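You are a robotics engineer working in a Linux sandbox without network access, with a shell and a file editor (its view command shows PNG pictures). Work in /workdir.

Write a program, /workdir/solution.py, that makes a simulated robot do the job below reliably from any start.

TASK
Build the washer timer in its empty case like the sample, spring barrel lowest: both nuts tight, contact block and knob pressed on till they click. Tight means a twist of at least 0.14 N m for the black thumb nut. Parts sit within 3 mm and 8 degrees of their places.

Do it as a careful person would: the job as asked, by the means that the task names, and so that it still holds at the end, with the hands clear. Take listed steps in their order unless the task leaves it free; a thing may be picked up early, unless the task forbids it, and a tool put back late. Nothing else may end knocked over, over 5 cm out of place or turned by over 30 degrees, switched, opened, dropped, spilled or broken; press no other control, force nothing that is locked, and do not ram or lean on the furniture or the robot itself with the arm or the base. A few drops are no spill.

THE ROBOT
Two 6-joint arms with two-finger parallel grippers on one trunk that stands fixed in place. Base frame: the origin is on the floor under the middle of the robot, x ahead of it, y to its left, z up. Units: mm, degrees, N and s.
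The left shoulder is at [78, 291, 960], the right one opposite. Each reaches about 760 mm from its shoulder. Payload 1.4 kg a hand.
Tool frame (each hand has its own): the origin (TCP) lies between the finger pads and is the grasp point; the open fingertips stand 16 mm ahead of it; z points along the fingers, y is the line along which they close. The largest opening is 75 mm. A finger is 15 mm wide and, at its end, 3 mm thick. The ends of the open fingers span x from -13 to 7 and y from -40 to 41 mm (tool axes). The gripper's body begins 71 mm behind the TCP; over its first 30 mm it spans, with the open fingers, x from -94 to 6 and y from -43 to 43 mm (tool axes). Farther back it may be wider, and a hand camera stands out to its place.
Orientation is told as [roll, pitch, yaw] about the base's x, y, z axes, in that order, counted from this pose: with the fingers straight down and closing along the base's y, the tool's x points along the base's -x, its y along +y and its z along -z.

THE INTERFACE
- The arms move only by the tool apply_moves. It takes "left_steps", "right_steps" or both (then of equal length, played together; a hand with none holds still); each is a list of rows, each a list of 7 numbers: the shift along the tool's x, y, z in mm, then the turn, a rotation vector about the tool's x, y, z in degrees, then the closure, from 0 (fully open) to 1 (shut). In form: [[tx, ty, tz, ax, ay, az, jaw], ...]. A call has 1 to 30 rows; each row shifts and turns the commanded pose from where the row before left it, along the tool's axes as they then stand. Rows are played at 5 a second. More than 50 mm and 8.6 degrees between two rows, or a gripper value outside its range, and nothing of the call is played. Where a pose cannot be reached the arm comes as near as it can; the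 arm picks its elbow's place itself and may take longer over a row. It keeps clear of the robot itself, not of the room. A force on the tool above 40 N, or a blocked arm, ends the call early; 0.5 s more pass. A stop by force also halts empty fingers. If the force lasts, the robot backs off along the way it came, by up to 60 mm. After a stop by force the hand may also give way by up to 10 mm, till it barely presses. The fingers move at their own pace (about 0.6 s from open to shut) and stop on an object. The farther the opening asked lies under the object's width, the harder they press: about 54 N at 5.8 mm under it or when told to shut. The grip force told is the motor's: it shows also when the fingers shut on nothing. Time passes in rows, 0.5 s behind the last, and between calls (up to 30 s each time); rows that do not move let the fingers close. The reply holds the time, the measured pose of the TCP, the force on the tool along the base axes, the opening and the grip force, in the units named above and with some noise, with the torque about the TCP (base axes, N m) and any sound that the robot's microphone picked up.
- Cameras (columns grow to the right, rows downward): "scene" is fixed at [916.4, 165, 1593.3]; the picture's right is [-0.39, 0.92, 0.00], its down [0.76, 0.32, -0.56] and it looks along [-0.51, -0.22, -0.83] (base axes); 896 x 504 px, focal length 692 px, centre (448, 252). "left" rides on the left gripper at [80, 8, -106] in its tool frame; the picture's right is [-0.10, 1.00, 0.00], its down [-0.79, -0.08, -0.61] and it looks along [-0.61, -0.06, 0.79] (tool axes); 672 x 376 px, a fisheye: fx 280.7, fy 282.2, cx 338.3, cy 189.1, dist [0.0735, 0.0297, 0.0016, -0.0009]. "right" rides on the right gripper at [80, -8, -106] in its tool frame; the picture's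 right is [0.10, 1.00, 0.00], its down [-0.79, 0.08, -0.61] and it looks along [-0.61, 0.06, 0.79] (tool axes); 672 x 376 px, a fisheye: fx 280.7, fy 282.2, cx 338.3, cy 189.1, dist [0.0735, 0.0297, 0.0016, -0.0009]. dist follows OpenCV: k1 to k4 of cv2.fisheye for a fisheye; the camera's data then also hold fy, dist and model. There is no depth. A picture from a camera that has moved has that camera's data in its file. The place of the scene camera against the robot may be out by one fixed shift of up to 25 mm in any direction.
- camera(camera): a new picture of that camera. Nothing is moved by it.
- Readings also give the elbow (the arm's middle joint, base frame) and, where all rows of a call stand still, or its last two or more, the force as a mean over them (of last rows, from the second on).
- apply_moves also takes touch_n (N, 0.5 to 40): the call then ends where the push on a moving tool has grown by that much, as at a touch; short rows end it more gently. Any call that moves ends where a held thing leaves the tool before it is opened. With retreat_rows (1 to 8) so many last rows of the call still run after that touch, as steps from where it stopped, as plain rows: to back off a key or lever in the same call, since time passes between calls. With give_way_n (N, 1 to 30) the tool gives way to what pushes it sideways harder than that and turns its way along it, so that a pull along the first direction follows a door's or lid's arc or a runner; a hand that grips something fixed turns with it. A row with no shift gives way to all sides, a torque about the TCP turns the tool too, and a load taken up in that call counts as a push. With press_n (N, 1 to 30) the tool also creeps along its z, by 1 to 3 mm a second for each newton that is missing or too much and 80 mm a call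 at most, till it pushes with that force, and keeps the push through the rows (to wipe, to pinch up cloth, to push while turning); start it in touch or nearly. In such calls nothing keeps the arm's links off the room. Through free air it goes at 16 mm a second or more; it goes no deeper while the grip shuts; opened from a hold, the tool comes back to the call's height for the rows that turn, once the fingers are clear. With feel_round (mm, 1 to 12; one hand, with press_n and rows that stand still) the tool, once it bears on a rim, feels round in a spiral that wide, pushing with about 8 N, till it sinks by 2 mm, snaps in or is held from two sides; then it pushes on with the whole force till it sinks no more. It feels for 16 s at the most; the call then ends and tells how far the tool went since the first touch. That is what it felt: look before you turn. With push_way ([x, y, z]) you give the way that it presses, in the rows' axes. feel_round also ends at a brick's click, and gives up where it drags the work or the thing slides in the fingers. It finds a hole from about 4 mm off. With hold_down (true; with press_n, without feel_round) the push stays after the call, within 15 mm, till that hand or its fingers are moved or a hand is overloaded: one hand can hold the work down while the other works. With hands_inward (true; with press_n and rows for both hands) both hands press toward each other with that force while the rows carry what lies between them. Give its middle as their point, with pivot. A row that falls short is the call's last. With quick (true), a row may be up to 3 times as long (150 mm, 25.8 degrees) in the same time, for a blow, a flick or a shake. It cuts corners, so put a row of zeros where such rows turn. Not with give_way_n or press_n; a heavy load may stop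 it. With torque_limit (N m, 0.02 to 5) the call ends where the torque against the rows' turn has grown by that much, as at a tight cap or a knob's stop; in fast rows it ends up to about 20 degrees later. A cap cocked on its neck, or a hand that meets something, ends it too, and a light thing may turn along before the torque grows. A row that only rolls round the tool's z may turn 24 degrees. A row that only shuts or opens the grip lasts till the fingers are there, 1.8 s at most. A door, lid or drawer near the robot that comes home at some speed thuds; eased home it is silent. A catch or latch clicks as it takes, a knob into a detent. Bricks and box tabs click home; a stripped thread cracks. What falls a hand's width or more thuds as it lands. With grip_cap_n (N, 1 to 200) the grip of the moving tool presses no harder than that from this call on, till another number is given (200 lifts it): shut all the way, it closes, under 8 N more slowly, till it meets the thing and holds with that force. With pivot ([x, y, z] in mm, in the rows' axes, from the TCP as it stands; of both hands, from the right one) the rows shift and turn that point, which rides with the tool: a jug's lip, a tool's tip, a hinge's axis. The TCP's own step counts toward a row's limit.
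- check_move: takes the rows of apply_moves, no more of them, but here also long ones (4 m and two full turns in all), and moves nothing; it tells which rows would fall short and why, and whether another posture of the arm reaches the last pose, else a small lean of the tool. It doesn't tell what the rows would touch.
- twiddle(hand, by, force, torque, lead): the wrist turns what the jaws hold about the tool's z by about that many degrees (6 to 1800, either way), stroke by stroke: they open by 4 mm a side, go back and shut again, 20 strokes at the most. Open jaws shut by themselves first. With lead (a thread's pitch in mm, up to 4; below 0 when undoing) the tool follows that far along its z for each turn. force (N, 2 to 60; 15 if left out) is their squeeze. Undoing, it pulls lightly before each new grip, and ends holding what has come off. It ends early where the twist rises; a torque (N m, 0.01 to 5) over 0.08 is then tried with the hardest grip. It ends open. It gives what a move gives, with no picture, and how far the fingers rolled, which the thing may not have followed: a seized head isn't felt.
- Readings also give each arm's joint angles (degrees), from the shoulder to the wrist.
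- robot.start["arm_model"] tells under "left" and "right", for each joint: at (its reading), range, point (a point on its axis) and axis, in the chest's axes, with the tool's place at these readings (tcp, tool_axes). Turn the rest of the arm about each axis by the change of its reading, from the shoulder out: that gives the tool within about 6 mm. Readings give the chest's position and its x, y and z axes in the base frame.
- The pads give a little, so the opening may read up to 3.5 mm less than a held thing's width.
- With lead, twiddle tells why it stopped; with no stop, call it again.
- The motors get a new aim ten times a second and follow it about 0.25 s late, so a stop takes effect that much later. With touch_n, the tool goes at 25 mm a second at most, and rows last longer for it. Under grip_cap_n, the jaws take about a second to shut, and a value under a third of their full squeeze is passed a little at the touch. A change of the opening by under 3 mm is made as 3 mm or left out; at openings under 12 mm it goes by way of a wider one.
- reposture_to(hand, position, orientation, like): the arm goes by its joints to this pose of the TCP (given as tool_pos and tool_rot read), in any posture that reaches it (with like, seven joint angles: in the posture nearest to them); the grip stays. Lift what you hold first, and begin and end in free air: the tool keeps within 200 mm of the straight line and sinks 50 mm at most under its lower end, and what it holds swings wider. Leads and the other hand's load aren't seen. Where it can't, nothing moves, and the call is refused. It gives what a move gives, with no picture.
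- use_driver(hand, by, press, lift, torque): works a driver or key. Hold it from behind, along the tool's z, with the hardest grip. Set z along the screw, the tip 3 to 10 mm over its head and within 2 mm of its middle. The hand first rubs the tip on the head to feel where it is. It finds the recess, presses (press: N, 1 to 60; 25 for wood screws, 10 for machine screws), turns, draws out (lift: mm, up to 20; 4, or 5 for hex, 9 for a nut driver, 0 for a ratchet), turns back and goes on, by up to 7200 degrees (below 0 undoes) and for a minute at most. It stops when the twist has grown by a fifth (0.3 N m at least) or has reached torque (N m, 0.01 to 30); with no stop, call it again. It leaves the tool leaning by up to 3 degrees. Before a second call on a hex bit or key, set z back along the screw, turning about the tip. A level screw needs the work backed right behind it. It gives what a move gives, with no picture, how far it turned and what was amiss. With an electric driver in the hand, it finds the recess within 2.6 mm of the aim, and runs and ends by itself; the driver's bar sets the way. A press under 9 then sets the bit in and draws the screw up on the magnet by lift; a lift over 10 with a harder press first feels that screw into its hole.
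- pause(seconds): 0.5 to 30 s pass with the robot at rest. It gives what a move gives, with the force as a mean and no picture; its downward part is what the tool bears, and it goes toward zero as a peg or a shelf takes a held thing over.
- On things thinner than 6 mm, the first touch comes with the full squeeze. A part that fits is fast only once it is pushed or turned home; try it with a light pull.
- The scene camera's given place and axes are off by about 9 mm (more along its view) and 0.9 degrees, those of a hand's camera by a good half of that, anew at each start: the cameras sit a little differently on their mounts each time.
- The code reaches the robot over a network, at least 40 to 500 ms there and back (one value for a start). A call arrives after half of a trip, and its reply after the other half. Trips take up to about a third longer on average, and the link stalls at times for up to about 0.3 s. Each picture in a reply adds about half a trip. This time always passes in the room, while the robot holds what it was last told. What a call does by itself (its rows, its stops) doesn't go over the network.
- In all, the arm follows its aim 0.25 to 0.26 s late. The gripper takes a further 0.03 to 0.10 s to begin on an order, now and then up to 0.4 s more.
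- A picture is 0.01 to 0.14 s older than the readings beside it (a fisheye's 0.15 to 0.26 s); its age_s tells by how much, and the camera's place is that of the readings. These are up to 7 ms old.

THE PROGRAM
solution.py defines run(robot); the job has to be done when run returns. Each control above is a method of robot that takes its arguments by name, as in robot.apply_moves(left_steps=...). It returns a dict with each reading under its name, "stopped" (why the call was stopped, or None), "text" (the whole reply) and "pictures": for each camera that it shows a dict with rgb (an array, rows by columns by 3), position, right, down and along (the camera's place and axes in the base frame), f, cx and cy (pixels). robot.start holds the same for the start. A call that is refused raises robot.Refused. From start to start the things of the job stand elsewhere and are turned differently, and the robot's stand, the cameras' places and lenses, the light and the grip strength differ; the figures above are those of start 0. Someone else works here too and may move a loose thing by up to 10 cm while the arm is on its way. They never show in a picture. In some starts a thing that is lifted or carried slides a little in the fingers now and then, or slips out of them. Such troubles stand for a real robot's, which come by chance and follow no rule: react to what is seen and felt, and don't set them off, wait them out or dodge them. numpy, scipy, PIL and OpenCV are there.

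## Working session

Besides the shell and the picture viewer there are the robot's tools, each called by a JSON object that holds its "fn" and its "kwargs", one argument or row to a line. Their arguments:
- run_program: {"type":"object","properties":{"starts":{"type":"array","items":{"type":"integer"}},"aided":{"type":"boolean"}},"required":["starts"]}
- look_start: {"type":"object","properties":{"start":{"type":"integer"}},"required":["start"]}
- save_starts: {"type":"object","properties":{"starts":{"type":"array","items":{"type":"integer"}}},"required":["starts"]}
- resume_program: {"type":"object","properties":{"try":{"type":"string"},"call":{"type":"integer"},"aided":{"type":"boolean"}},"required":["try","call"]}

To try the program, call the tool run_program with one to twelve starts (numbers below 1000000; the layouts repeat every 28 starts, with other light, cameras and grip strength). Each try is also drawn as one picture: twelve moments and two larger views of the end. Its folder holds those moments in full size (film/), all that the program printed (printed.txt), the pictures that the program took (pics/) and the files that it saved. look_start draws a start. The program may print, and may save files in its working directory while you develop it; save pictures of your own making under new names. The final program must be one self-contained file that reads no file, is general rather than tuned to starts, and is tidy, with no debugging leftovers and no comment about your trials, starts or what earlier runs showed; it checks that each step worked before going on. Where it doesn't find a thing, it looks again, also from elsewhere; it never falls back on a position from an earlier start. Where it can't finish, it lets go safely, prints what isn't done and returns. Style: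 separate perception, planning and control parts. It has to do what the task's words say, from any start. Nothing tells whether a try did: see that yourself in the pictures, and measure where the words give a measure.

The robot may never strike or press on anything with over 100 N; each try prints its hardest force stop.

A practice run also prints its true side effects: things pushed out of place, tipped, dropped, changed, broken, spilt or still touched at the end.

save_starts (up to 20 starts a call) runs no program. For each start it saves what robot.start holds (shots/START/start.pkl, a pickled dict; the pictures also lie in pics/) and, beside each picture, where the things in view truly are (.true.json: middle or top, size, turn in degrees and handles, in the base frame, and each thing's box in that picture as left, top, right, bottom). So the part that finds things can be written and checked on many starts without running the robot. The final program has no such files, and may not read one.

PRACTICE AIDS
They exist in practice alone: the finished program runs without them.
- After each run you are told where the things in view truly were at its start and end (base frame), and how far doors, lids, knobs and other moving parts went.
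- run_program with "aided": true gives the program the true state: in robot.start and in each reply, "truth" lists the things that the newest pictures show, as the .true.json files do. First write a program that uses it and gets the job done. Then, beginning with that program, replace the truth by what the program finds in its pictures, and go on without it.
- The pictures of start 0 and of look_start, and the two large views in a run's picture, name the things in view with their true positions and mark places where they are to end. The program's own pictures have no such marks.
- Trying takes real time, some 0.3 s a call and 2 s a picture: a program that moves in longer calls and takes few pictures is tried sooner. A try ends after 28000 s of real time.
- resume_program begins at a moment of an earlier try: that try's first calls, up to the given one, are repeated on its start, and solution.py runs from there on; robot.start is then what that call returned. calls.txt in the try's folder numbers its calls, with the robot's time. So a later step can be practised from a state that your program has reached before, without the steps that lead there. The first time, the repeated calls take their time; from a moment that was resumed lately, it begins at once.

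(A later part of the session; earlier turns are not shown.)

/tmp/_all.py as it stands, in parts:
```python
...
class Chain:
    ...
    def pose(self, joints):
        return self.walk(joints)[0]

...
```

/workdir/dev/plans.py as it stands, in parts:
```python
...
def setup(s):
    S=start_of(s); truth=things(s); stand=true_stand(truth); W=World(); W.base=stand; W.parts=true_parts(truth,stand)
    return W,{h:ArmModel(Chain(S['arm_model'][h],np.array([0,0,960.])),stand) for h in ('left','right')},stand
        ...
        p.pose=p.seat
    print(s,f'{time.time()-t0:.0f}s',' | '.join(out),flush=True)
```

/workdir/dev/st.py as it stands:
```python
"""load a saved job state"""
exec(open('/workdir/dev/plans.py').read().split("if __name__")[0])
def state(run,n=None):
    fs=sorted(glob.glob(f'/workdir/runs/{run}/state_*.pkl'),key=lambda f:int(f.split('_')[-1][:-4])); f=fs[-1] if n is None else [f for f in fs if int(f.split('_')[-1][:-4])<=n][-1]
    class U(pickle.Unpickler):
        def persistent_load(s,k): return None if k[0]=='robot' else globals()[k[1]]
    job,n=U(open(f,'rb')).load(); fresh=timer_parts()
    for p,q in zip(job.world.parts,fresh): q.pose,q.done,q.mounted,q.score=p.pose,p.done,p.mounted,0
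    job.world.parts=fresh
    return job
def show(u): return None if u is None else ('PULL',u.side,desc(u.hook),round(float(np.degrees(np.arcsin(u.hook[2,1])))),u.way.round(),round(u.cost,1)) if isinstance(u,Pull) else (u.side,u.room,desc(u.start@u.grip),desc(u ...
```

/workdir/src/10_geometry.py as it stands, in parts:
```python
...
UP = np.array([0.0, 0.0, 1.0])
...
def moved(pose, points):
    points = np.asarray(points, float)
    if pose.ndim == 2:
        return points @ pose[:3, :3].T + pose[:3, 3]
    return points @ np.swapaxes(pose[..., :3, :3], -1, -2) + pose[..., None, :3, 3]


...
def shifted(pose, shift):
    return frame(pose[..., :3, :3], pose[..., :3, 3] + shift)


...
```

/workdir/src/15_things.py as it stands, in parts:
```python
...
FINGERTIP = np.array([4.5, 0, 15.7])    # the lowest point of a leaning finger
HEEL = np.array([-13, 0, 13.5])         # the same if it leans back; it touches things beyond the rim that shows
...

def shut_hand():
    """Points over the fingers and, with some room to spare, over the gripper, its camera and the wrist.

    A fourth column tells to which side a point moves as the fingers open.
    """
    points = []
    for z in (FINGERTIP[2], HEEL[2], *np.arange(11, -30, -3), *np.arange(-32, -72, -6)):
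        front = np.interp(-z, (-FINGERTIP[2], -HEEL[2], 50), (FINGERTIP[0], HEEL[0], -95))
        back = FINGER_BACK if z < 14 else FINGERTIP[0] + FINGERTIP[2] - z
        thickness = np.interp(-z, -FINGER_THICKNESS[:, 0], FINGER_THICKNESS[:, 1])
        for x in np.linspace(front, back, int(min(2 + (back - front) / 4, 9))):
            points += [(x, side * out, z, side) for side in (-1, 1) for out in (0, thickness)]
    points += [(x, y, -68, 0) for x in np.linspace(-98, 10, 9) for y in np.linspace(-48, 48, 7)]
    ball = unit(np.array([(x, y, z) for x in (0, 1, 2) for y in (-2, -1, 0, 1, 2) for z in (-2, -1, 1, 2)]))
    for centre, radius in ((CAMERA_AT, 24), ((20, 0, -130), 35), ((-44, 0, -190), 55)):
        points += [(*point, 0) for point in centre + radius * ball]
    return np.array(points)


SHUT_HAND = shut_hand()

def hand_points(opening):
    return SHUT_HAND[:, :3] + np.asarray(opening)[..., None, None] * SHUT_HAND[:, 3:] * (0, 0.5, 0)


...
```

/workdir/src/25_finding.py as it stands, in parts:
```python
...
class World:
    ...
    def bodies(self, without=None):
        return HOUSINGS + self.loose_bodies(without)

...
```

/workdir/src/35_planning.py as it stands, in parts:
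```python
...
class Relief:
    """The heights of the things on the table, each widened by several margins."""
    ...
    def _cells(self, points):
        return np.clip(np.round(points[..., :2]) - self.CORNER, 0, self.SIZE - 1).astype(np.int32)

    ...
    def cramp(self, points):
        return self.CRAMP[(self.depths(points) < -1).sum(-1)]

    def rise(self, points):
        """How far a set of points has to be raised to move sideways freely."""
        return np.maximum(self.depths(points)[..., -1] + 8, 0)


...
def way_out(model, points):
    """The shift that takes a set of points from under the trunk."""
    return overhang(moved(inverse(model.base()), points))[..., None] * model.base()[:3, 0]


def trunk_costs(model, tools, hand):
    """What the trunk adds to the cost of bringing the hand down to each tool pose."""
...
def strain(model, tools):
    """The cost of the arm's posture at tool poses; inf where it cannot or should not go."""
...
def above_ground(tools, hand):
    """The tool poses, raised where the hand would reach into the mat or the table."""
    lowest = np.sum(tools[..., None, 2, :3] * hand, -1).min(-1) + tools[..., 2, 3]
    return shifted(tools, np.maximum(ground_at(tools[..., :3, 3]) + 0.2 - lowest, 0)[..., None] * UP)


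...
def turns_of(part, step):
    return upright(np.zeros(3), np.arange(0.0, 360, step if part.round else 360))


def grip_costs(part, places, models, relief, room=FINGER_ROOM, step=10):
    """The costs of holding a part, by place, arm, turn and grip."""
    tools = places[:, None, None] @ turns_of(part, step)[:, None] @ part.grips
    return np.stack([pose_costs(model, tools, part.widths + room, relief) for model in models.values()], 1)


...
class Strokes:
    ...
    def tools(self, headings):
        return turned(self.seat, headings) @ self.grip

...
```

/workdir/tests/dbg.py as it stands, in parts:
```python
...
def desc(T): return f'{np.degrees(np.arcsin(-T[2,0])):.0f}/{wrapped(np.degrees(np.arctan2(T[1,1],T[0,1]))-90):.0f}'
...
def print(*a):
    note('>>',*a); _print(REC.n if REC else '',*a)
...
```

```bash
cd /workdir && cat src/20_tracking.py; cat dev/lib.py
```

```text
# ======================================================================================
# Perception: pictures and the fitting of models to their edges
# ======================================================================================

class Picture:
    """A camera picture with its lens."""

    def __init__(self, data):
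        self.image = data["rgb"].astype(np.float32) / 255
        self.linear = self.image ** 2.2
        self.focal = np.array([data["f"], data.get("fy", data["f"])])
        self.centre = np.array([data["cx"], data["cy"]]) - 0.5
        self.fisheye = data["dist"] if data.get("model") == "fisheye" else None
        axes = Rotation.from_matrix(np.array([data["right"], data["down"], data["along"]]).T)
        self.told = frame(axes.as_matrix(), data["position"])
        self.hidden = np.zeros(self.image.shape[:2], np.uint8)
        self.pose = None        # in the case frame
        self.fit = None         # of that pose, if the picture shows the case

    def _bend(self, angle):
        return angle * np.polyval([*self.fisheye[::-1], 1], angle * angle)

    def project(self, points):
        """Pixels of points in the camera's frame."""
        if self.fisheye is None:
            return points[..., :2] / np.maximum(points[..., 2:], 1e-3) * self.focal + self.centre
        off_axis = np.maximum(length(points[..., :2]), 1e-9)
        bent = self._bend(np.minimum(np.arctan2(off_axis, points[..., 2]), 1.5))
        return points[..., :2] * (bent / off_axis)[..., None] * self.focal + self.centre

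    def pixels(self, points):
        """Pixels of points in the case frame."""
        return self.project(moved(inverse(self.pose), points))

    def rays(self, pixels):
        flat = (pixels - self.centre) / self.focal
        if self.fisheye is None:
            return unit(np.concatenate([flat, np.ones_like(flat[..., :1])], -1))
        angles = np.linspace(0, 1.5, 1501)
        angle = np.interp(length(flat), self._bend(angles), angles)[..., None]
        return np.concatenate([unit(flat) * np.sin(angle), np.cos(angle)], -1)

    def shows(self, pixels, border=4):
        """Which pixels lie in the picture and are not hidden by the hand."""
        rows, columns = self.hidden.shape
        u, v = np.round(pixels[..., 0]).astype(int), np.round(pixels[..., 1]).astype(int)
        inside = (u >= border) & (u < columns - border) & (v >= border) & (v < rows - border)
        return inside & (self.hidden[np.where(inside, v, 0), np.where(inside, u, 0)] == 0)

    def hide(self, points, margin=3):
        """Marks the outline of points in the camera's frame as hidden."""
        hull = cv2.convexHull(np.round(self.project(points)).astype(np.int32))
        cv2.fillConvexPoly(self.hidden, hull, 1)
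        cv2.polylines(self.hidden, [hull], True, 1, 2 * margin)

    def hide_hand(self, mount, opening):
        """Marks the fingers and the gripper's body as hidden; mount is the camera in the tool frame."""
        to_camera = inverse(mount)
        for side in (-1, 1):
            rim, edge = finger_lines(opening, side)
            root = [(-75, side * opening / 2, -62), (FINGER_BACK, side * (opening / 2 + 25), -58)]
            self.hide(moved(to_camera, np.vstack([rim, edge[:7]])))
            self.hide(moved(to_camera, np.vstack([rim[5:], edge[6:], root])))
        wide = max(50, opening / 2 + 26)
        body = [(x, y, z) for x in (-94, 9) for y in np.linspace(-wide, wide, 7) for z in (-53, -110)]
        self.hide(moved(to_camera, body))


def sample(image, pixels):
    pixels = pixels.astype(np.float32)
    return cv2.remap(image, pixels[..., 0], pixels[..., 1], cv2.INTER_CUBIC, borderMode=cv2.BORDER_REPLICATE)


@dataclass
class Outline:
    """Edge points that a picture should show."""
    points: np.ndarray      # in the frame of the tracked thing
    normals: np.ndarray     # in the picture
    contrast: np.ndarray    # change of colour along the normal; NaN where it is not known
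    stuff: np.ndarray       # behind and ahead of the edge


def outline_of(picture, solids, pose, others=(), width=2.0, tops_only=False):
    """The visible, clean edges of solids that stand at pose among the other bodies."""
    to_camera = inverse(picture.pose) @ pose
    eye = picture.pose[:3, 3]
    bodies = [(solid, pose) for solid in solids] + list(others)
    edges = [solid.edges(inverse(to_camera)[:3, 3]) for solid in solids]
    points, tangents = (np.vstack(column) for column in zip(*edges))
    seen = moved(to_camera, points)
    pixels = picture.project(seen)
    along = (picture.project(seen + 0.1 * tangents @ to_camera[:3, :3].T) - pixels) * 10
    k = np.flatnonzero(picture.shows(pixels) & (seen[:, 2] > 10) & (length(along) > 0.25))
    sight = moved(pose, points[k]) - eye
    k = k[cast(bodies, eye, unit(sight))[0] > length(sight) - 0.3]
    normals = unit(along[k])[:, ::-1] * (-1, 1)
    probes = pixels[k, None] + np.array([-width, -0.25, 0.25, width])[:, None] * normals[:, None]
    _, stuff, top = cast(bodies, eye, picture.rays(probes).reshape(-1, 3) @ picture.pose[:3, :3].T)
    stuff, top = stuff.reshape(-1, 4), top.reshape(-1, 4)
    look = 2 * stuff + top
    clean = (look[:, 1] != look[:, 2]) & (look[:, 0] == look[:, 1]) & (look[:, 2] == look[:, 3])
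    if tops_only:
        clean &= (np.isin(stuff[:, 1:3], solids[0].stuff) & top[:, 1:3]).any(1)
    colour = PALETTE[stuff[:, 1:3]] * np.where(top[:, 1:3], 1, 0.5)[..., None]
    mat_rim = (np.sort(stuff[:, 1:3]) == (0, STUFFS.index("mat"))).all(1)
    colour[mat_rim] = np.sign(stuff[mat_rim, 1:3, None]) * (-1, 2, -1)      # whatever lies beyond is less green
    return Outline(points[k][clean], normals[clean], (colour[:, 1] - colour[:, 0])[clean], stuff[clean, 1:3])


def find_edges(image, pixels, normals, contrast, reach):
    """Offset along the normal and strength of the likeliest edge near each pixel of a linear image."""
    offsets = np.arange(-reach - 2, reach + 2.01, 0.5)
    line = pixels[:, None] + offsets[:, None] * normals[:, None]
    across = (normals[:, ::-1] * (-1, 1))[:, None]
    profile = sum(sample(image, line + side * across) for side in (-1, 0, 1)) / 3
    slope = (profile[:, 4:] - profile[:, :-4]) * 0.45 / (np.abs(profile).mean((1, 2), keepdims=True) + 0.01) ** 0.55
    offsets = offsets[2:-2]
    known = np.isfinite(contrast[:, 0])
    expected = np.where(known[:, None], contrast, 1)
    expected = unit(expected - 0.7 * expected.mean(1, keepdims=True))
    strength = np.where(known[:, None], np.einsum("nkc,nc->nk", slope, expected), length(slope))
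    inner = strength[:, 1:-1]
    peak = (inner >= strength[:, :-2]) & (inner > strength[:, 2:]) & (inner > 0)
    rank = np.where(peak, np.sqrt(np.abs(inner)) * np.exp(-0.5 * (offsets[1:-1] / reach) ** 2), 0)
    best, each = rank.argmax(1) + 1, np.arange(len(rank))
    before, at, after = (strength[each, best + k] for k in (-1, 0, 1))
    fine = 0.25 * np.clip((before - after) / np.minimum(before - 2 * at + after, -1e-9), -1, 1)
    return offsets[best] + fine, np.where(rank.max(1) > 0, at, 0)


@dataclass
class Fit:
    """The result of fitting a model to a picture."""
    pose: np.ndarray
    information: np.ndarray = field(default_factory=lambda: np.zeros((6, 6)))
    support: float = 0.0    # share of the expected edge points that were found
    count: int = 0          # number of the expected edge points


EDGE_NOISE = 0.8    # px; neighbouring edge points share their errors


def fit_edges(image, lens, start, doubt, outline_at, reaches, clear=0.08, slack=0.0):
    """Moves a pose (thing to camera) until its outline lies on the image's edges.

    doubt is the covariance of the start as a step in the thing's own frame; outline_at gives the
    Outline for a pose; reaches are the search widths in pixels, round by round. clear is the strength
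    of a clear edge; slack tells by how many pixels the true outline may differ from the model's.
    """
    prior = np.linalg.inv(doubt)
    total, fit = np.zeros(6), Fit(start)
    for reach in np.add(reaches, 1.5 * slack):
        pose = start @ nudge(total)
        outline = outline_at(pose)
        if len(outline.points) < 8:
            return Fit(start)
        pixels = lens.project(moved(pose, outline.points))
        offset, strength = find_edges(image, pixels, outline.normals, outline.contrast, reach)
        probes = pose @ nudge(np.eye(6) * 1e-3)
        slopes = np.einsum("kni,ni->nk", lens.project(moved(probes, outline.points)) - pixels, outline.normals) * 1e3
        trust = np.clip(strength / clear, 0, 1) ** 2
        step = np.zeros(6)
        for scale in np.geomspace(reach, max(0.4, reach / 5, 1.5 * slack), 8):
            weight = trust / (1 + ((offset - slopes @ step) / scale) ** 2) ** 2 / max(EDGE_NOISE, scale / 2) ** 2
            information = slopes.T @ (slopes * weight[:, None])
            step = np.linalg.solve(information + prior, slopes.T @ (weight * offset) - prior @ total)
        total = step_of(nudge(total) @ nudge(step))
        support = np.mean(trust * (np.abs(offset - slopes @ step) < 0.7 + slack))
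        fit = Fit(start @ nudge(total), information, support, len(offset))
    return fit


def fit_part(picture, part, pose, doubt, others, reaches, lifted=False):
    """Fits the pose of a part to a picture whose own pose is known.

    Its teeth are blurred away; the foot of a rippled rim that is not lifted is lost in its shadow.
    """
    def outline_at(to_camera):
        return outline_of(picture, [part.solid], picture.pose @ to_camera, others, tops_only=part.ripple and not lifted)

    start = inverse(picture.pose) @ pose
    scale = picture.focal[0] / length(start[:3, 3])
    blur = 0.35 * part.teeth * scale
    image = cv2.GaussianBlur(picture.linear, (0, 0), blur) if blur > 0.5 else picture.linear
    fit = fit_edges(image, picture, start, doubt, outline_at, reaches, 0.08 / np.hypot(1, blur), part.ripple * scale)
    fit.pose = picture.pose @ fit.pose
    return fit


def fit_held(picture, part, tool, held, others):
    """Fits a part between the fingers, where it may have slid down; held is its last pose in the tool frame."""
    def fit_from(rise, doubt, reaches):
        return fit_part(picture, part, raised(tool @ held, rise), to_part @ doubt @ to_part.T, others, reaches, True)

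    to_part = adjoint(inverse(held) @ frame(origin=FINGERTIP))
    fit = fit_from(0, spread((0.7, 0.3, 0.5), (0.3, 0.5, 0.3)), (3, 2, 1.5))
    if fit.support > 0.8:
        return fit
    loose = spread((1, 0.3, 1), (0.3, 2, 0.3)) + along_own_axes(tool, spread((0, 0, 2), 0))
    slid = max((fit_from(rise, loose, (5, 3, 2, 1.5)) for rise in range(3, -13, -3)), key=lambda fit: fit.support)
    note(f"     steady {fit.support:.2f} slid {slid.support:.2f}")  #DBG
    return slid if slid.support > (1.15 if part.round else 1.25) * fit.support + 0.05 else fit


def adjoint(pose):
    """Turns a small step in the frame at pose into the same motion in the outer frame."""
    axes, (x, y, z) = pose[:3, :3], pose[:3, 3]
    lever = np.radians(np.array([[0, -z, y], [z, 0, -x], [-y, x, 0]]))
    return np.block([[axes, lever @ axes], [np.zeros((3, 3)), axes]])


def spread(shift, angle):
    """The covariance of a step from its standard deviations."""
    return np.diag(np.r_[np.broadcast_to(shift, 3), np.broadcast_to(angle, 3)].astype(float) ** 2)


def along_own_axes(pose, doubt):
    """The covariance of a step along the outer axes, told along the axes of a pose."""
    back = np.kron(np.eye(2), pose[:3, :3].T)
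    return back @ doubt @ back.T


def fit_camera(picture, doubt, others=(), reaches=(6, 3, 2, 1.5)):
    """Fits the pose of a picture to the case, the sample and the mat."""
    guess = picture.pose
    to_case = adjoint(guess)

    def outline_at(to_camera):
        picture.pose = inverse(to_camera)
        return outline_of(picture, (CASE, BENCH), np.eye(4), others)

    fit = fit_edges(picture.linear, picture, inverse(guess), to_case @ doubt @ to_case.T, outline_at, reaches)
    picture.pose = guess
    pose = inverse(fit.pose)
    to_case = adjoint(pose)
    return Fit(pose, to_case.T @ fit.information @ to_case, fit.support, fit.count)


def fit_mount(pictures, told_mount):
    """Where a hand's camera truly sits in the tool frame, from pictures with the fingers open."""
    lens, image = pictures[0], np.mean([p.linear for p in pictures], 0)
    points, tangents, outward = [], [], []
    for side in (-1, 1):
        for line, out in zip(finger_lines(FULL_OPENING, side), (-side, side)):
            for share in (0.17, 0.5, 0.83):
                points.append(line[:-1] + share * np.diff(line, axis=0))
                tangents.append(unit(np.diff(line, axis=0)))
                outward.append(np.tile((0, out, 0), (len(line) - 1, 1)))
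    points, tangents, outward = np.vstack(points), np.vstack(tangents), np.vstack(outward)

    def outline_at(pose):
        pixels = lens.project(moved(pose, points))
        normals = unit(lens.project(moved(pose, points + 0.1 * tangents)) - pixels)[:, ::-1] * (-1, 1)
        normals *= np.sign(np.sum(normals * (lens.project(moved(pose, points + outward)) - pixels), 1))[:, None]
        return Outline(points, normals, np.ones((len(points), 3)), None)

    start = inverse(told_mount)
    normals = outline_at(start).normals
    bright = cv2.GaussianBlur(np.log(image.max(2) + 0.02), (0, 0), 1.5)
    grid = np.arange(-15, 15.1, 1.5)
    starts = start @ frame(origin=np.stack(np.meshgrid(grid, grid, grid), -1).reshape(-1, 3))
    pixels = lens.project(moved(starts, points))
    rise = sample(bright, pixels + 2 * normals) - sample(bright, pixels - 2 * normals)
    start = starts[np.minimum(rise, 1).sum(1).argmax()]
    fit = fit_edges(image, lens, start, spread(5, 0.4), outline_at, (4, 3, 2, 1.5))
    fit.pose = inverse(fit.pose)
    return fit


"""dev: load the source parts as one namespace"""
import glob,sys,pickle,json,os,time
_src=''.join(open(f).read() for f in sorted(glob.glob('/workdir/src/[0-9]*.py')))+'\ndef note(*a): print(*a)\n'
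open('/tmp/_all.py','w').write(_src)
exec(compile(_src,'/tmp/_all.py','exec'))
np.set_printoptions(suppress=True,precision=2,linewidth=200)
def start_of(s): return pickle.load(open(f'/workdir/shots/{s}/start.pkl','rb'))
def rpy2R(r): return Rotation.from_euler('xyz',r,degrees=True).as_matrix()@FINGERS_DOWN
def read_pose(r,h): return frame(rpy2R(r[h+'_tool_rot']),r[h+'_tool_pos'])
def draw(pic,pts=(),scale=2,box=None,im=None,col=(255,0,0),g=0.8,r=14):
    H,W=pic.image.shape[:2]; box=np.array(box if box is not None else (0,0,W,H)).astype(int)
    if im is None:
        M=np.array([[scale,0,(0.5-box[0])*scale-.5],[0,scale,(0.5-box[1])*scale-.5]],float)
        im=cv2.warpAffine((255*pic.image**g).astype(np.uint8),M,(int((box[2]-box[0])*scale),int((box[3]-box[1])*scale)),flags=cv2.INTER_CUBIC)
    for u in pts:
        q=(u-box[:2]+.5)*scale-.5
        if np.abs(q).max()<5000: cv2.circle(im,(int(round(q[0]*16)),int(round(q[1]*16))),r,col,-1,cv2.LINE_AA,4)
    return im
def sheet(ims,cols,path='/workdir/v/a.png'):
    h=max(i.shape[0] for i in ims); w=max(i.shape[1] for i in ims); n=-(-len(ims)//cols)
    out=np.zeros((n*h,cols*w,3),np.uint8)
    for k,i in enumerate(ims): out[k//cols*h:k//cols*h+i.shape[0],k%cols*w:k%cols*w+i.shape[1]]=i
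    cv2.imwrite(path,out[...,::-1])
def label(im,t): cv2.putText(im,str(t),(3,13),cv2.FONT_HERSHEY_SIMPLEX,.45,(255,0,255),1,cv2.LINE_AA); return im
def load(run):
    L=pickle.load(open(f'/workdir/runs/{run}/log.pkl','rb'))
    for n,kw,r,ps in L['log']:
        for p in ps.values(): p['enc']=p['rgb']
    return L
def picture_of(p): return Picture({**p,'rgb':cv2.imdecode(p['enc'],1)})
```

```bash
cd /workdir/dev && grep -n "==\|cam \(l\|r\)\|no hand" ../runs/034_start151/notes.txt | grep -v "     cam" | head -20; cat > t151.py <<'E'
exec(open('/workdir/dev/st.py').read())
job=state('034_start151'); W=job.world; cam=W.parts[5]
print(cam.pose[:3,3], [ (p.name,p.pose[:3,3].round()) for p in W.parts if not p.mounted])
models=job.models(); rel=Relief(W.bodies(cam),cam)
for room in (12,4.5,-2):
    c=grip_costs(cam,cam.pose[None],models,rel,room,5); print(room,c.min())
# components
turns=turns_of(cam,5); tools=(cam.pose@turns[:,None]@cam.grips).reshape(-1,4,4)
m=models['left']; st=strain(m,tools); hand=hand_points(np.full(len(tools),cam.widths[0]+4.5)); low=above_ground(tools,hand); pts=moved(low,hand)
cr=rel.cramp(pts); tc=trunk_costs(m,low,hand)
high = shifted(low, np.maximum(rel.rise(pts), 30)[:, None] * UP + way_out(m, pts)); sh=strain(m,high)
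for k in np.flatnonzero(np.isfinite(st)&np.isfinite(tc)):
    d=rel.layers[rel._cells(pts[k])[:,1],rel._cells(pts[k])[:,0],0]-pts[k][:,2]
    print(desc(tools[k]),round(st[k],1),round(sh[k],1),cr[k],round(tc[k],1),round(low[k,2,3]-tools[k,2,3],1),hand[k][d.argmax()].round(),d.max().round(1))
E
python3 t151.py | head -80
```

```text
18:35|121 == spring barrel left 6 [-139.0 228.0 0.0] -20/-80 [0.0 22.0 15.0] -20/170 12.0
47:61|169 == white gear left 7 [4.0 124.0 0.0] 40/-70 [8.1 -36.5 16.9] 40/-90 12.0
80:90|224 == yellow gear right 4 [-68.0 117.0 0.0] 15/0 [-5.5 -17.5 21.9] 15/-40 12.0
104:112|265 == blue gear left 5 [-63.0 195.0 0.0] 25/-100 [15.3 -3.0 26.9] 25/-150 12.0
127:131|300 == brass gear left 3 [41.0 221.0 0.0] 10/-50 [0.0 22.0 31.8] 10/-70 12.0
154:152|343 >> no hand can take the switch cam
159:154|351 >> no hand can take the switch cam
164:156|360 >> no hand can take the switch cam
169:158|367 >> no hand can take the switch cam
174:160|375 >> no hand can take the switch cam
179:162|383 >> no hand can take the switch cam
184:164|390 >> no hand can take the switch cam
189:166|398 >> no hand can take the switch cam
194:168|406 >> no hand can take the switch cam
199:170|414 >> no hand can take the switch cam
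204:172|421 >> no hand can take the switch cam
209:174|429 >> no hand can take the switch cam
214:176|437 >> no hand can take the switch cam
219:178|445 >> no hand can take the switch cam
[-20. 381.  -3.] [('switch cam', array([-20., 381.,  -3.])), ('contact block', array([-26., 306.,   3.])), ('top plate', array([-107., -195.,   10.])), ('thumb nut', array([-123.,   55.,    0.])), ('thumb nut', array([-65., 253.,   0.])), ('knob', array([ 27., 330.,  -3.]))]
12 inf
4.5 inf
-2 inf
-40/-70 0.0 0.0 inf 3.7 2.8 [-72.  31. -32.] 17.4
-35/-70 0.0 0.0 inf 3.9 0.0 [-51.  24. -16.] 15.0
-40/-65 0.0 0.0 inf 3.2 2.8 [-72.  15. -32.] 17.6
-35/-65 0.0 0.0 inf 3.4 0.0 [-55.  25. -19.] 14.9
-30/-65 0.0 0.0 inf 4.3 0.0 [-51.  24. -16.] 10.8
-25/-65 0.0 0.0 inf 4.9 0.0 [-51.  15. -16.] 6.7
-40/-60 0.0 0.0 inf 2.8 2.8 [-72.  15. -32.] 17.6
-35/-60 0.0 0.0 inf 3.0 0.0 [-55.  15. -19.] 14.7
-30/-60 0.0 0.0 inf 3.8 0.0 [-55.  15. -19.] 10.3
-25/-60 0.0 0.0 inf 4.3 0.0 [-51.  15. -16.] 6.7
-40/-55 0.0 0.0 inf 2.7 2.8 [-72.  15. -32.] 17.6
-35/-55 0.0 0.0 inf 2.7 0.0 [-55.  15. -19.] 14.7
-30/-55 0.0 0.0 inf 3.4 0.0 [-55.  15. -19.] 10.1
-25/-55 0.0 0.0 inf 3.9 0.0 [-55.  15. -19.] 5.6
-40/-50 0.0 0.0 inf 2.5 2.8 [-72.  15. -32.] 17.4
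-35/-50 0.0 0.0 inf 2.4 0.0 [-59.  15. -22.] 14.5
-30/-50 0.0 0.0 inf 3.1 0.0 [-59.  15. -22.] 9.5
-25/-50 0.0 0.0 inf 3.9 0.0 [-59.  15. -22.] 4.5
-40/-45 0.0 0.0 inf 2.4 2.8 [-72. -15. -32.] 17.4
-35/-45 0.0 0.0 inf 2.3 0.0 [-59. -15. -22.] 14.5
-30/-45 0.0 0.0 inf 3.0 0.0 [-59. -15. -22.] 9.5
-25/-45 0.0 0.0 inf 3.8 0.0 [-59. -15. -22.] 4.5
-40/-40 0.0 0.0 inf 2.5 2.8 [-72. -15. -32.] 17.6
-35/-40 0.0 0.0 inf 2.5 0.0 [-55. -15. -19.] 14.7
-30/-40 0.0 0.0 inf 3.1 0.0 [-55. -15. -19.] 10.1
-25/-40 0.0 0.0 inf 3.9 0.0 [-55. -15. -19.] 5.6
-40/-35 0.1 0.0 inf 2.7 2.8 [-72. -15. -32.] 17.6
-35/-35 0.0 0.0 inf 2.7 0.0 [-55. -15. -19.] 14.7
-30/-35 0.0 0.0 inf 3.4 0.0 [-55. -15. -19.] 10.3
-25/-35 0.0 0.0 inf 3.9 0.0 [-51. -15. -16.] 6.7
-40/-30 0.1 0.1 inf 2.9 2.8 [-72. -15. -32.] 17.6
-35/-30 0.1 0.1 inf 3.1 0.0 [-55. -15. -19.] 14.7
-30/-30 0.0 0.0 inf 3.8 0.0 [-51. -15. -16.] 10.8
-25/-30 0.0 0.0 inf 4.4 0.0 [-51. -15. -16.] 6.7
-40/-25 0.1 0.1 inf 3.3 2.8 [-72. -31. -32.] 17.4
-35/-25 0.1 0.1 inf 3.5 0.0 [-51. -24. -16.] 15.0
-30/-25 0.1 0.1 inf 4.3 0.0 [-51. -24. -16.] 10.8
-40/-20 0.1 0.1 inf 3.8 2.8 [-72. -31. -32.] 17.4
-35/-20 0.1 0.1 inf 4.0 0.0 [-51. -24. -16.] 15.0
```

```bash
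cd /workdir && ls -d runs/*_start{11,39,67,95,123,151} 2>/dev/null; for r in $(ls -d runs/*_start{11,39,67,95,123} 2>/dev/null); do echo $r; grep -n "== switch" $r/notes.txt | head; done; cat dev/tr.py dev/f13.py; grep -n "front\b" bak/src_k/15_things.py
```

```text
runs/024_start39
runs/026_start67
runs/034_start151
runs/024_start39
runs/026_start67
135:141|299 == switch cam left 11 [-21.0 380.0 -3.0] -25/-50 [0.0 22.0 41.7] -25/170 12.0
"""python3 tr.py run name n0 n1: truth of a part in the case frame at the picture calls"""
exec(open('/workdir/dev/lib.py').read()); exec(open('/workdir/tests/rec.py').read())
def case_truth(L,s):
    t={}
    for c in ['scene','left','right']:
        for th in json.load(open(f'/workdir/shots/{s%28}/pics/000_{c}.true.json'))['things']: t[(th['name'],tuple(th['centre']))]=th
    return true_stand(list(t.values()))
if __name__=='__main__':
    run=glob.glob(f'/workdir/runs/{sys.argv[1]}*')[0].split('/')[-1]; L=load(run); S=case_truth(L,int(run.split('start')[1]))
    for n,s in L['shots'].items():
        if int(sys.argv[3])<=n<=int(sys.argv[4]):
            r=L['log'][s['at']][2]; tool=s['pose']@inverse(s['mount']); o=''
            if s['index'] is not None: q=tool@s['held']; o=f"believed {moved(q,timer_parts()[s['index']].solid.middle).round(1)} lean {lean_of(q):.0f}"
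            print(n,[(moved(S,t['centre']).round(1).tolist(),t.get('tilt'),t['yaw']) for t in r.get('truth',[]) if sys.argv[2] in t['name']],o)
exec(open('/workdir/dev/lib.py').read()); exec(open('/workdir/tests/rec.py').read())
exec(open('/workdir/dev/tr.py').read().split("if __name__")[0])
run=sys.argv[1]; side=sys.argv[2]; name=sys.argv[3]
L=load(run); S=case_truth(L,int(run.split('start')[1]))
for n in range(int(sys.argv[4]),int(sys.argv[5])+1):
    nm,kw,r,_=L['log'][n-1]
    if nm=='camera': continue
    tr=[(moved(S,t['centre']).round(1).tolist(),t.get('tilt')) for t in r.get('truth',[]) if name in t['name']][:1]
    print(n,nm[:5],len(kw.get(side+'_steps',[])),'pos',r[side+'_tool_pos'],'F',r[side+'_force'],'M',r[side+'_wrist_torque'],'w',r[side+'_width'],tr)
93:        front = np.interp(-z, [*-PAD_RIM[:, 1], 72], [*PAD_RIM[:, 0], -85])
96:        for x in np.linspace(front, back, int(min(2 + (back - front) / 4, 9))):
```

```bash
cd /workdir && sed -n 135,165p runs/026_start67/notes.txt; cd dev; python3 tr.py 026_start67 knob 135 160;  python3 tr.py 026_start67 cam 135 160; grep -i "knob" ../runs/026_start67/*.txt | tail -5; ls ../runs/026_start67
```

```text
141|299 == switch cam left 11 [-21.0 380.0 -3.0] -25/-50 [0.0 22.0 41.7] -25/170 12.0
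143|307      cam rejected 0.24/45 s0 [0.0 0.0 0.0]
143|307    sight 0.62 [2.0 -1.0 0.0]
143|307    fit 0.95/80 sink 1.1 [-0.5 -0.3 0.3] [-19.5 378.7 -2.7] lean 0
145|309      cam rejected 0.32/50 s0 [0.0 0.0 0.0]
145|309    fit 0.92/77 sink 1.1 [-0.1 -0.3 1.0] [-19.3 378.7 -2.5] lean 0
146|312   deepen 1.8
147|313   deepen 2.0
149|314      cam rejected 0.30/53 s0 [0.0 0.0 0.0]
149|314    fit 0.95/73 sink 1.1 [-0.2 0.6 0.5] [-19.5 379.3 -2.7] lean 0
149|314   at grip: ahead 0.1 aside 0.4 deep -1.8 open 57
151|318   shut 23.8 49.8
156|329      cam 0.81/896 s1 [0.3 0.3 -0.4]
156|329    held 0.85/55 [-0.4 -0.1 0.3 0.0 -0.1 -0.0]
158|331      cam 0.80/944 s6 [0.2 0.5 -0.2]
158|331      steady 0.73 slid 0.79
158|331    held 0.73/58 [-0.2 -0.0 0.2 0.0 -0.1 -0.0]
158|331   hover [0.7 0.6 3.9 0.4 0.1 -0.1]
159|334   peck [-0.4 0.3 -4.5 0.6 0.0 -0.0] [-0.1 0.1 0.0]
161|337   lowered [-1.1 0.2 1.0 -0.0 0.4 0.0]
164|340      cam 0.78/904 s19 [-0.7 -0.5 -0.0]
164|340   check 0.76/80 height 18.3 lean 2 0.7 0.7 0.8 0.8 0.8 0.8 0.8 0.8
166|347      cam 0.73/843 s1 [-0.1 -0.3 -0.1]
166|347   check 0.88/43 height 0.8 lean 2 0.8 0.9 0.9 0.4 0.3 0.4 0.3 0.4
166|347 checkpoint contact block
166|347 == contact block left 16 [-27.0 306.1 3.0] -15/20 [1.5 229.6 6.0] -15/40 12.0
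168|362      cam 0.71/469 s0 [0.1 -0.1 0.1]
168|362    sight 0.48 [1.7 -0.3 0.0]
168|362    fit 0.92/218 sink 0.6 [0.0 0.7 0.5] [-25.3 306.5 3.5] lean 92
170|365      cam 0.67/257 s1 [0.3 0.4 -0.2]
170|365    fit 0.87/260 sink 0.6 [-1.4 -2.0 0.7] [-25.9 305.5 3.9] lean 89
135 [([31.1, 335.6, 6.0], 0, 61.0)] believed [-0.3 20.9 78.8] lean 0
141 [([31.1, 335.6, 6.0], 0, 61.0)] 
143 [([31.1, 335.6, 6.0], 0, 61.0)] 
145 [([31.1, 335.6, 6.0], 0, 61.0)] 
149 [([31.1, 335.6, 6.0], 0, 61.0)] 
156 [([31.1, 335.6, 6.0], 0, 61.0)] believed [ 0.1 23.7 93.4] lean 1
158 [([31.1, 335.6, 6.0], 0, 61.0)] believed [-1.  21.6 75.3] lean 0
135 [([-19.1, 377.3, 1.0], 0, 146.0)] believed [-0.3 20.9 78.8] lean 0
141 [([-19.1, 377.3, 1.0], 0, 146.0)] 
143 [([-19.1, 377.3, 1.0], 0, 146.0)] 
145 [([-19.1, 377.3, 1.0], 0, 146.0)] 
149 [([-19.1, 377.3, 1.0], 0, 146.0)] 
156 [([0.7, 23.8, 95.0], 1, 6.0)] believed [ 0.1 23.7 93.4] lean 1
158 [([-0.7, 21.0, 77.0], 1, 6.0)] believed [-1.  21.6 75.3] lean 0
../runs/026_start67/notes.txt:32|76 survey sprin[-139.0 228.0 0.0]0.70 white[3.0 124.0 0.0]0.75 yello[-68.0 117.0 0.0]0.79 blue [-63.0 196.0 0.0]0.60 brass[39.0 222.0 0.0]0.54 switc[-21.0 380.0 -3.0]0.64 conta[-27.0 306.0 3.0]0.38 top p[-106.0 -194.0 10.0]0.49 thumb[-123.0 55.0 0.0]0.58 thumb[-65.0 253.0 0.0]0.39 knob[27.0 330.0 -3.0]0.18
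../runs/026_start67/notes.txt:244|499 survey top p[-106.0 -195.0 10.0]0.44 thumb[-123.0 56.0 0.0]0.56 thumb[-64.0 253.0 0.0]0.48 knob[29.0 334.0 -3.0]0.47
../runs/026_start67/notes.txt:510|1030 checkpoint knob
../runs/026_start67/notes.txt:510|1030 == knob left 3 [29.0 334.0 -3.0] 10/50 [0.0 22.0 58.8] 10/-70 12.0
calls.txt
film
film.png
log.pkl
notes.txt
pics
printed.txt
solution.py
state_102.pkl
state_121.pkl
state_141.pkl
state_166.pkl
state_229.pkl
state_266.pkl
state_400.pkl
state_5.pkl
state_510.pkl
state_61.pkl
state_80.pkl
```

```bash
cd /workdir/dev && cat > feas.py <<'E'
"""first-move costs of all parts in all layouts (direct grip cost at the start pose, three rooms)"""
exec(open('/workdir/dev/plans.py').read().split("if __name__")[0])
var=sys.argv[1]
if var=='slim':
    import re
    src=open('/workdir/src/15_things.py').read()
    f=src[src.index('def shut_hand'):src.index('SHUT_HAND = ')].replace('(-FINGERTIP[2], -HEEL[2], 50), (FINGERTIP[0], HEEL[0], -95)','(-FINGERTIP[2], -HEEL[2], 19, 50), (FINGERTIP[0], HEEL[0], -44, -95)')
    exec(f); SHUT_HAND=shut_hand()
for s in map(int,sys.argv[2:]):
    W,models,stand=setup(s); out=[]; t0=time.time()
    for i,p in enumerate(W.parts):
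        rel=Relief(W.bodies(p),p)
        c=grip_costs(p,p.pose[None],models,rel).min()
        if c>6:
            c2=grip_costs(p,p.pose[None],models,rel,4.5,5).min()
            out.append(f'{p.name[:5]}({p.pose[0,3]:.0f},{p.pose[1,3]:.0f}) {c:.0f}/{c2:.0f}')
        p.pose=p.seat
    print(s,f'{time.time()-t0:.0f}s',' | '.join(out),flush=True)
E
(OMP_NUM_THREADS=1 python3 feas.py cur $(seq 0 27) > /tmp/feas_cur.txt 2>&1 &) ; OMP_NUM_THREADS=1 python3 feas.py slim $(seq 0 27) > /tmp/feas_slim.txt 2>&1; sleep 3; paste -d'\n' /tmp/feas_cur.txt /tmp/feas_slim.txt
```

```text
0 4s 
0 4s 
1 4s 
1 4s 
2 3s 
2 3s 
3 3s 
3 3s 
4 3s thumb(-13,-99) inf/11
4 3s thumb(-13,-99) inf/11
5 3s switc(-41,-97) inf/inf
5 3s switc(-41,-97) inf/inf
6 3s conta(-95,4) 7/3 | thumb(69,25) inf/inf
6 3s conta(-95,4) 7/3 | thumb(69,25) inf/inf
7 3s 
7 3s 
8 5s thumb(6,-98) inf/inf | knob(-74,-17) 8/5
8 5s thumb(6,-98) inf/inf | knob(-74,-17) 8/5
9 3s 
9 3s 
10 4s 
10 4s 
11 4s switc(-19,377) 9/inf
11 4s switc(-19,377) 9/inf
12 4s 
12 4s 
13 3s 
13 3s 
14 3s thumb(72,-74) inf/inf
14 3s thumb(72,-74) inf/inf
15 3s 
15 3s 
16 4s 
16 4s 
17 3s 
17 3s 
18 4s 
18 4s 
19 3s 
19 4s 
20 3s thumb(-30,-91) inf/inf
20 3s thumb(-30,-91) inf/inf
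21 4s thumb(10,-94) inf/inf
21 4s thumb(10,-94) inf/inf
22 3s 
22 3s 
23 4s 
23 4s 
24 3s 
24 3s 
25 3s 
25 3s 
26 3s switc(-144,79) 8/8
26 3s switc(-144,79) 8/8
27 3s 
27 3s 
```

```bash
cd /workdir && grep -n "" runs/034_start143/notes.txt | awk -F: '{split($2,a,"|"); if (a[1]>=395 && a[1]<=445) print}' | cut -d: -f2- | cut -c1-170
```

```text
395|849   !! left hand out of reach, approached as far as the arm can: row 1 (row 1: the arm can't take that pose from this posture; short by 0.0 mm and 3.0 degrees)
400|858   stroke [-0.3 1.8 -0.6] 18.5 [-0.6 0.2 0.0] at -77 M [0.06, 0.03, 0.38] 57.0 0.38
403|864   deepen 2.5
406|869   stroke [0.7 1.3 -1.5] 18.5 [-0.7 0.4 -0.5] at -77 M [0.05, 0.0, 0.36] 57.0 0.36
409|872      cam surprised 0.47/657 s404
410|872      cam 0.57/657 s16 [-0.7 -0.5 -0.0]
410|872   check 0.83/87 height -0.2 lean 0 ray 0.46 0.8 0.8 0.2 0.1 0.1
411|876 checkpoint thumb nut
411|876 == thumb nut left 3 [53.0 201.0 0.0] 10/-50 [0.0 60.0 56.7] 10/-60 12.0
413|881      cam 0.60/456 s0 [-0.1 0.4 -0.2]
413|881    sight 0.47 [1.0 0.0 0.0]
413|881    stance 0.48 lean 0
413|881    fit 0.70/95 sink 0.4 [-0.0 -0.3 0.0] [54.0 200.7 0.0] lean 0 ray -0.85
415|884      cam 0.63/350 s1 [-0.2 0.1 0.0]
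415|884    fit 0.63/100 sink 0.3 [0.4 0.4 0.5] [54.0 200.7 0.0] lean 0 ray -0.78
416|887   deepen 1.5
418|888      cam 0.62/330 s1 [0.2 -0.0 -0.0]
418|888    fit 0.53/99 sink 0.3 [-0.6 0.5 0.5] [53.9 200.9 0.0] lean 0 ray -0.74
418|888   at grip: ahead -0.5 aside -3.2 deep 0.8 open 52
420|893   shut 19.9 53.6
423|898      cam 0.75/782 s1 [-0.3 0.3 -0.2]
423|898      steady 0.02 slid 0.22
423|898    held 0.22/60 [0.1 -0.0 4.0 -0.0 -0.4 0.0]
425|900      cam 0.66/685 s3 [0.5 -0.1 0.1]
425|900      steady 0.11 slid 0.12
425|900    held 0.11/60 [-0.2 -0.0 -0.1 0.0 -0.0 -0.0]
425|900   hover [0.5 4.1 4.3 0.8 -0.2 0.4]
428|905      cam 0.65/675 s2 [0.0 -0.3 0.0]
428|905      steady 0.17 slid 0.18
428|905    held 0.17/60 [-0.3 0.0 -0.2 0.0 -0.0 0.0]
428|905   peck [0.2 -2.4 -2.9 -1.1 -0.3 -0.3] [0.1 0.1 0.0]
431|910      cam 0.66/699 s1 [-0.4 -0.1 0.2]
431|910   check 0.08/96 height -0.2 lean 0 ray 0.85 0.1 0.1 0.1 0.0 0.0
433|913      cam 0.56/627 s0 [-0.1 0.2 -0.1]
433|913   check 0.06/100 height 0.1 lean 0 ray 0.71 0.1 0.1 0.0 0.0 0.0
435|918      cam 0.69/722 s0 [0.0 -0.2 -0.3]
437|922      cam 0.50/418 s0 [0.2 -0.1 0.2]
439|925      cam 0.71/110 s0 [-0.1 -0.1 0.1]
441|928      cam rejected 0.00/0 s0 [0.0 0.0 0.0]
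443|933      cam 0.65/630 s0 [0.0 0.1 -0.5]
445|936      cam 0.73/589 s0 [0.3 0.2 -0.2]
```

```bash
cd /workdir/dev && python3 tr.py 034_start143 thumb 413 435; python3 show.py 034_start143 418 423 425 428 431 433 --part 9 --half 70 --scale 3 --cols 3
```

```text
413 [([55.8, 202.0, 6.0], 0, 19.0), ([2.1, -58.2, 63.0], 0, -49.0)] 
415 [([55.8, 202.0, 6.0], 0, 19.0), ([2.1, -58.2, 63.0], 0, -49.0)] 
418 [([55.8, 202.0, 6.0], 0, 19.0), ([2.1, -58.2, 63.0], 0, -49.0)] 
423 [([1.4, 64.1, 102.0], 24, 6.0), ([2.1, -58.2, 63.0], 0, -49.0)] believed [-1.4 62.3 98.1] lean 1
425 [([6.3, 63.4, 76.0], 25, 4.0), ([2.1, -58.2, 63.0], 0, -49.0)] believed [ 3.7 61.6 76.3] lean 1
428 [([0.7, 60.6, 69.0], 23, 4.0), ([2.1, -58.2, 63.0], 0, -49.0)] believed [-1.9 58.7 69.1] lean 1
431 [([-8.5, 57.0, 67.0], 92, -27.0), ([2.1, -58.2, 63.0], 0, -49.0)] 
433 [([-8.5, 57.0, 67.0], 92, -27.0), ([2.1, -58.2, 63.0], 0, -49.0)] 
435 [([-8.5, 57.0, 67.0], 92, -27.0), ([2.1, -58.2, 63.0], 0, -49.0)] Traceback (most recent call last):
  File "/workdir/dev/show.py", line 17, in <module>
    c=pic.pixels(moved(poses[k],P[k].solid.middle)) if k is not None else pic.pixels(moved(tool,FINGERTIP))
                 ~~~~~^^^^^^^^^^^^^^^^^^^^^^^^^^^^
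  File "/tmp/_all.py", line 51, in moved
    if pose.ndim == 2:
       ^^^^^^^^^
AttributeError: 'NoneType' object has no attribute 'ndim'
```

View /workdir/v/a.png

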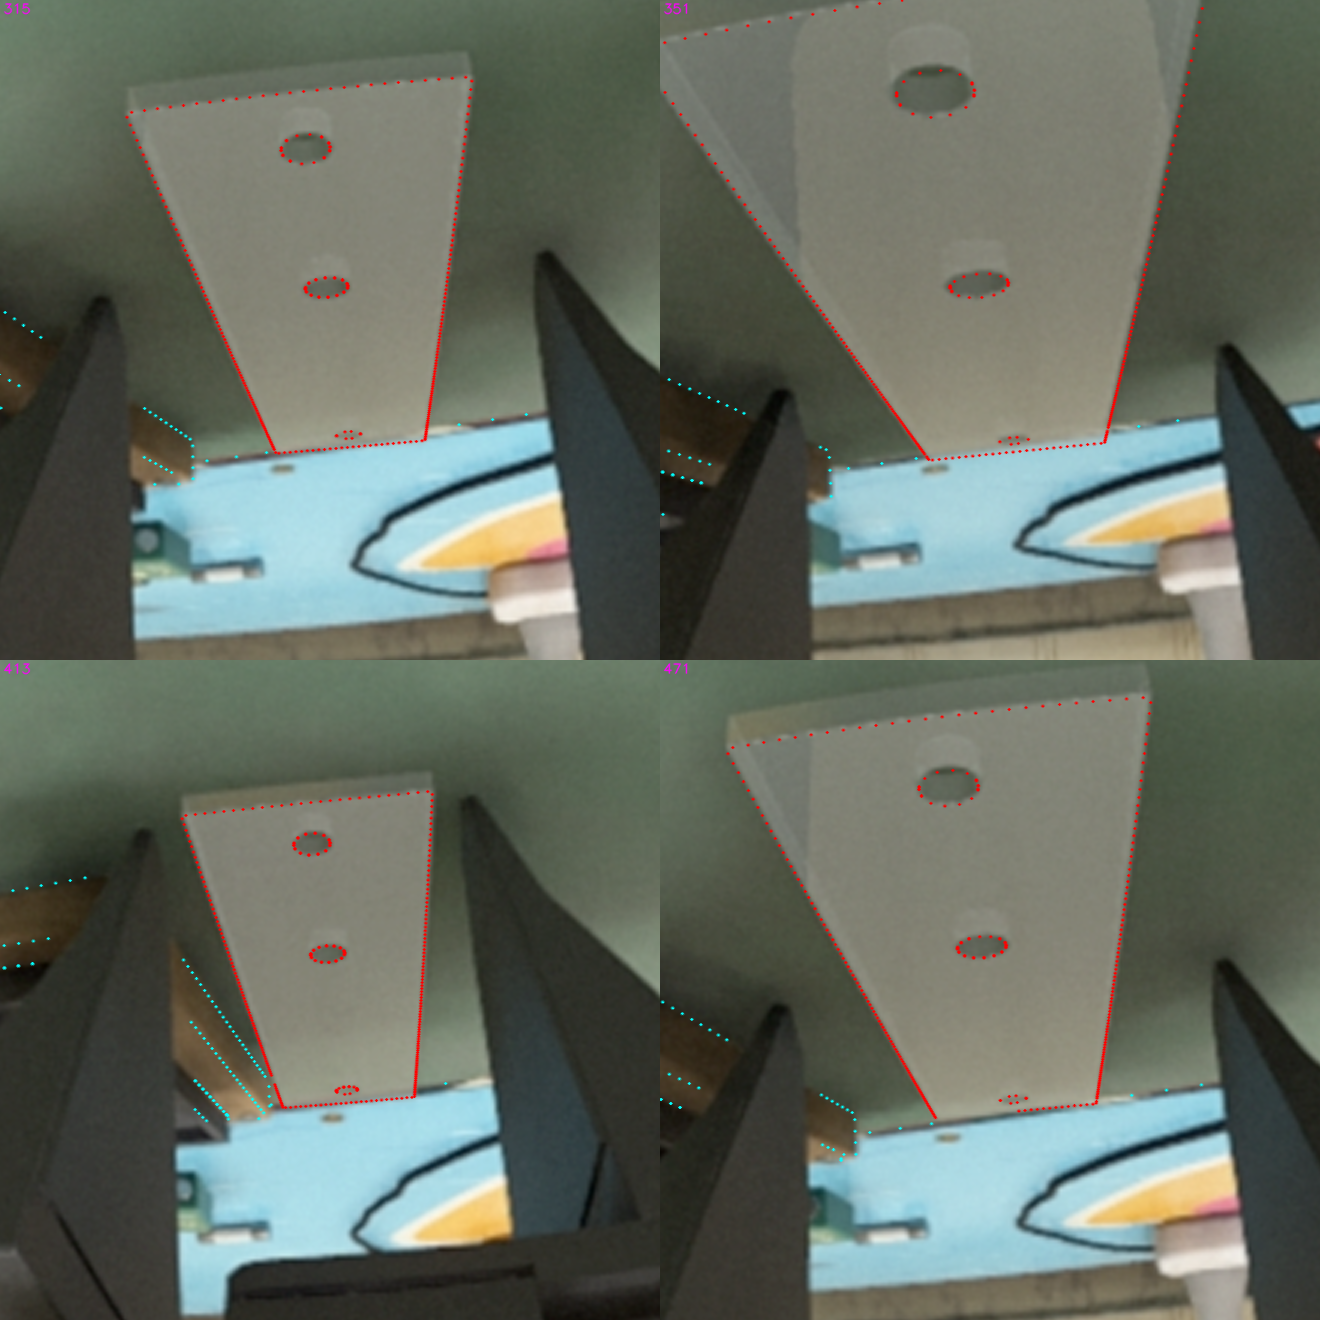

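```bash
cd /workdir/dev && python3 show.py 034_start143 415 418 423 425 428 --part 9 --half 70 --scale 3 --cols 3; python3 f13.py 034_start143 left thumb 414 424
```

```text
414 apply 6 pos [446.9, 323.3, 770.6] F [0.6, -1.2, 1.4] M [0.02, 0.0, -0.02] w 52.1 [([55.8, 202.0, 6.0], 0)]
416 apply 7 pos [446.7, 327.7, 758.0] F [0.9, 0.1, 0.7] M [-0.02, 0.02, 0.02] w 52.1 [([55.8, 202.0, 6.0], 0)]
417 apply 3 pos [446.8, 327.4, 756.2] F [0.2, 0.4, 1.0] M [-0.03, 0.06, 0.03] w 52.1 [([55.8, 202.0, 6.0], 0)]
419 apply 1 pos [445.7, 328.0, 754.5] F [-0.1, -0.3, 4.9] M [-0.11, 0.06, 0.01] w 20.6 [([59.4, 204.1, 9.0], 26)]
420 apply 1 pos [445.6, 327.8, 754.4] F [-1.2, -1.4, 3.6] M [-0.08, 0.02, 0.03] w 19.9 [([59.4, 204.1, 9.0], 26)]
421 apply 5 pos [444.9, 328.1, 780.2] F [-1.1, 0.4, -2.4] M [-0.05, -0.02, 0.03] w 19.9 [([57.9, 205.5, 34.0], 26)]
422 apply 12 pos [505.1, 184.2, 847.3] F [-3.6, 1.2, -0.6] M [0.03, -0.03, 0.0] w 19.9 [([1.4, 64.1, 102.0], 24)]
424 apply 6 pos [509.2, 188.1, 821.6] F [0.0, -0.2, 1.3] M [-0.02, 0.0, 0.04] w 19.9 [([6.3, 63.4, 76.0], 25)]
```

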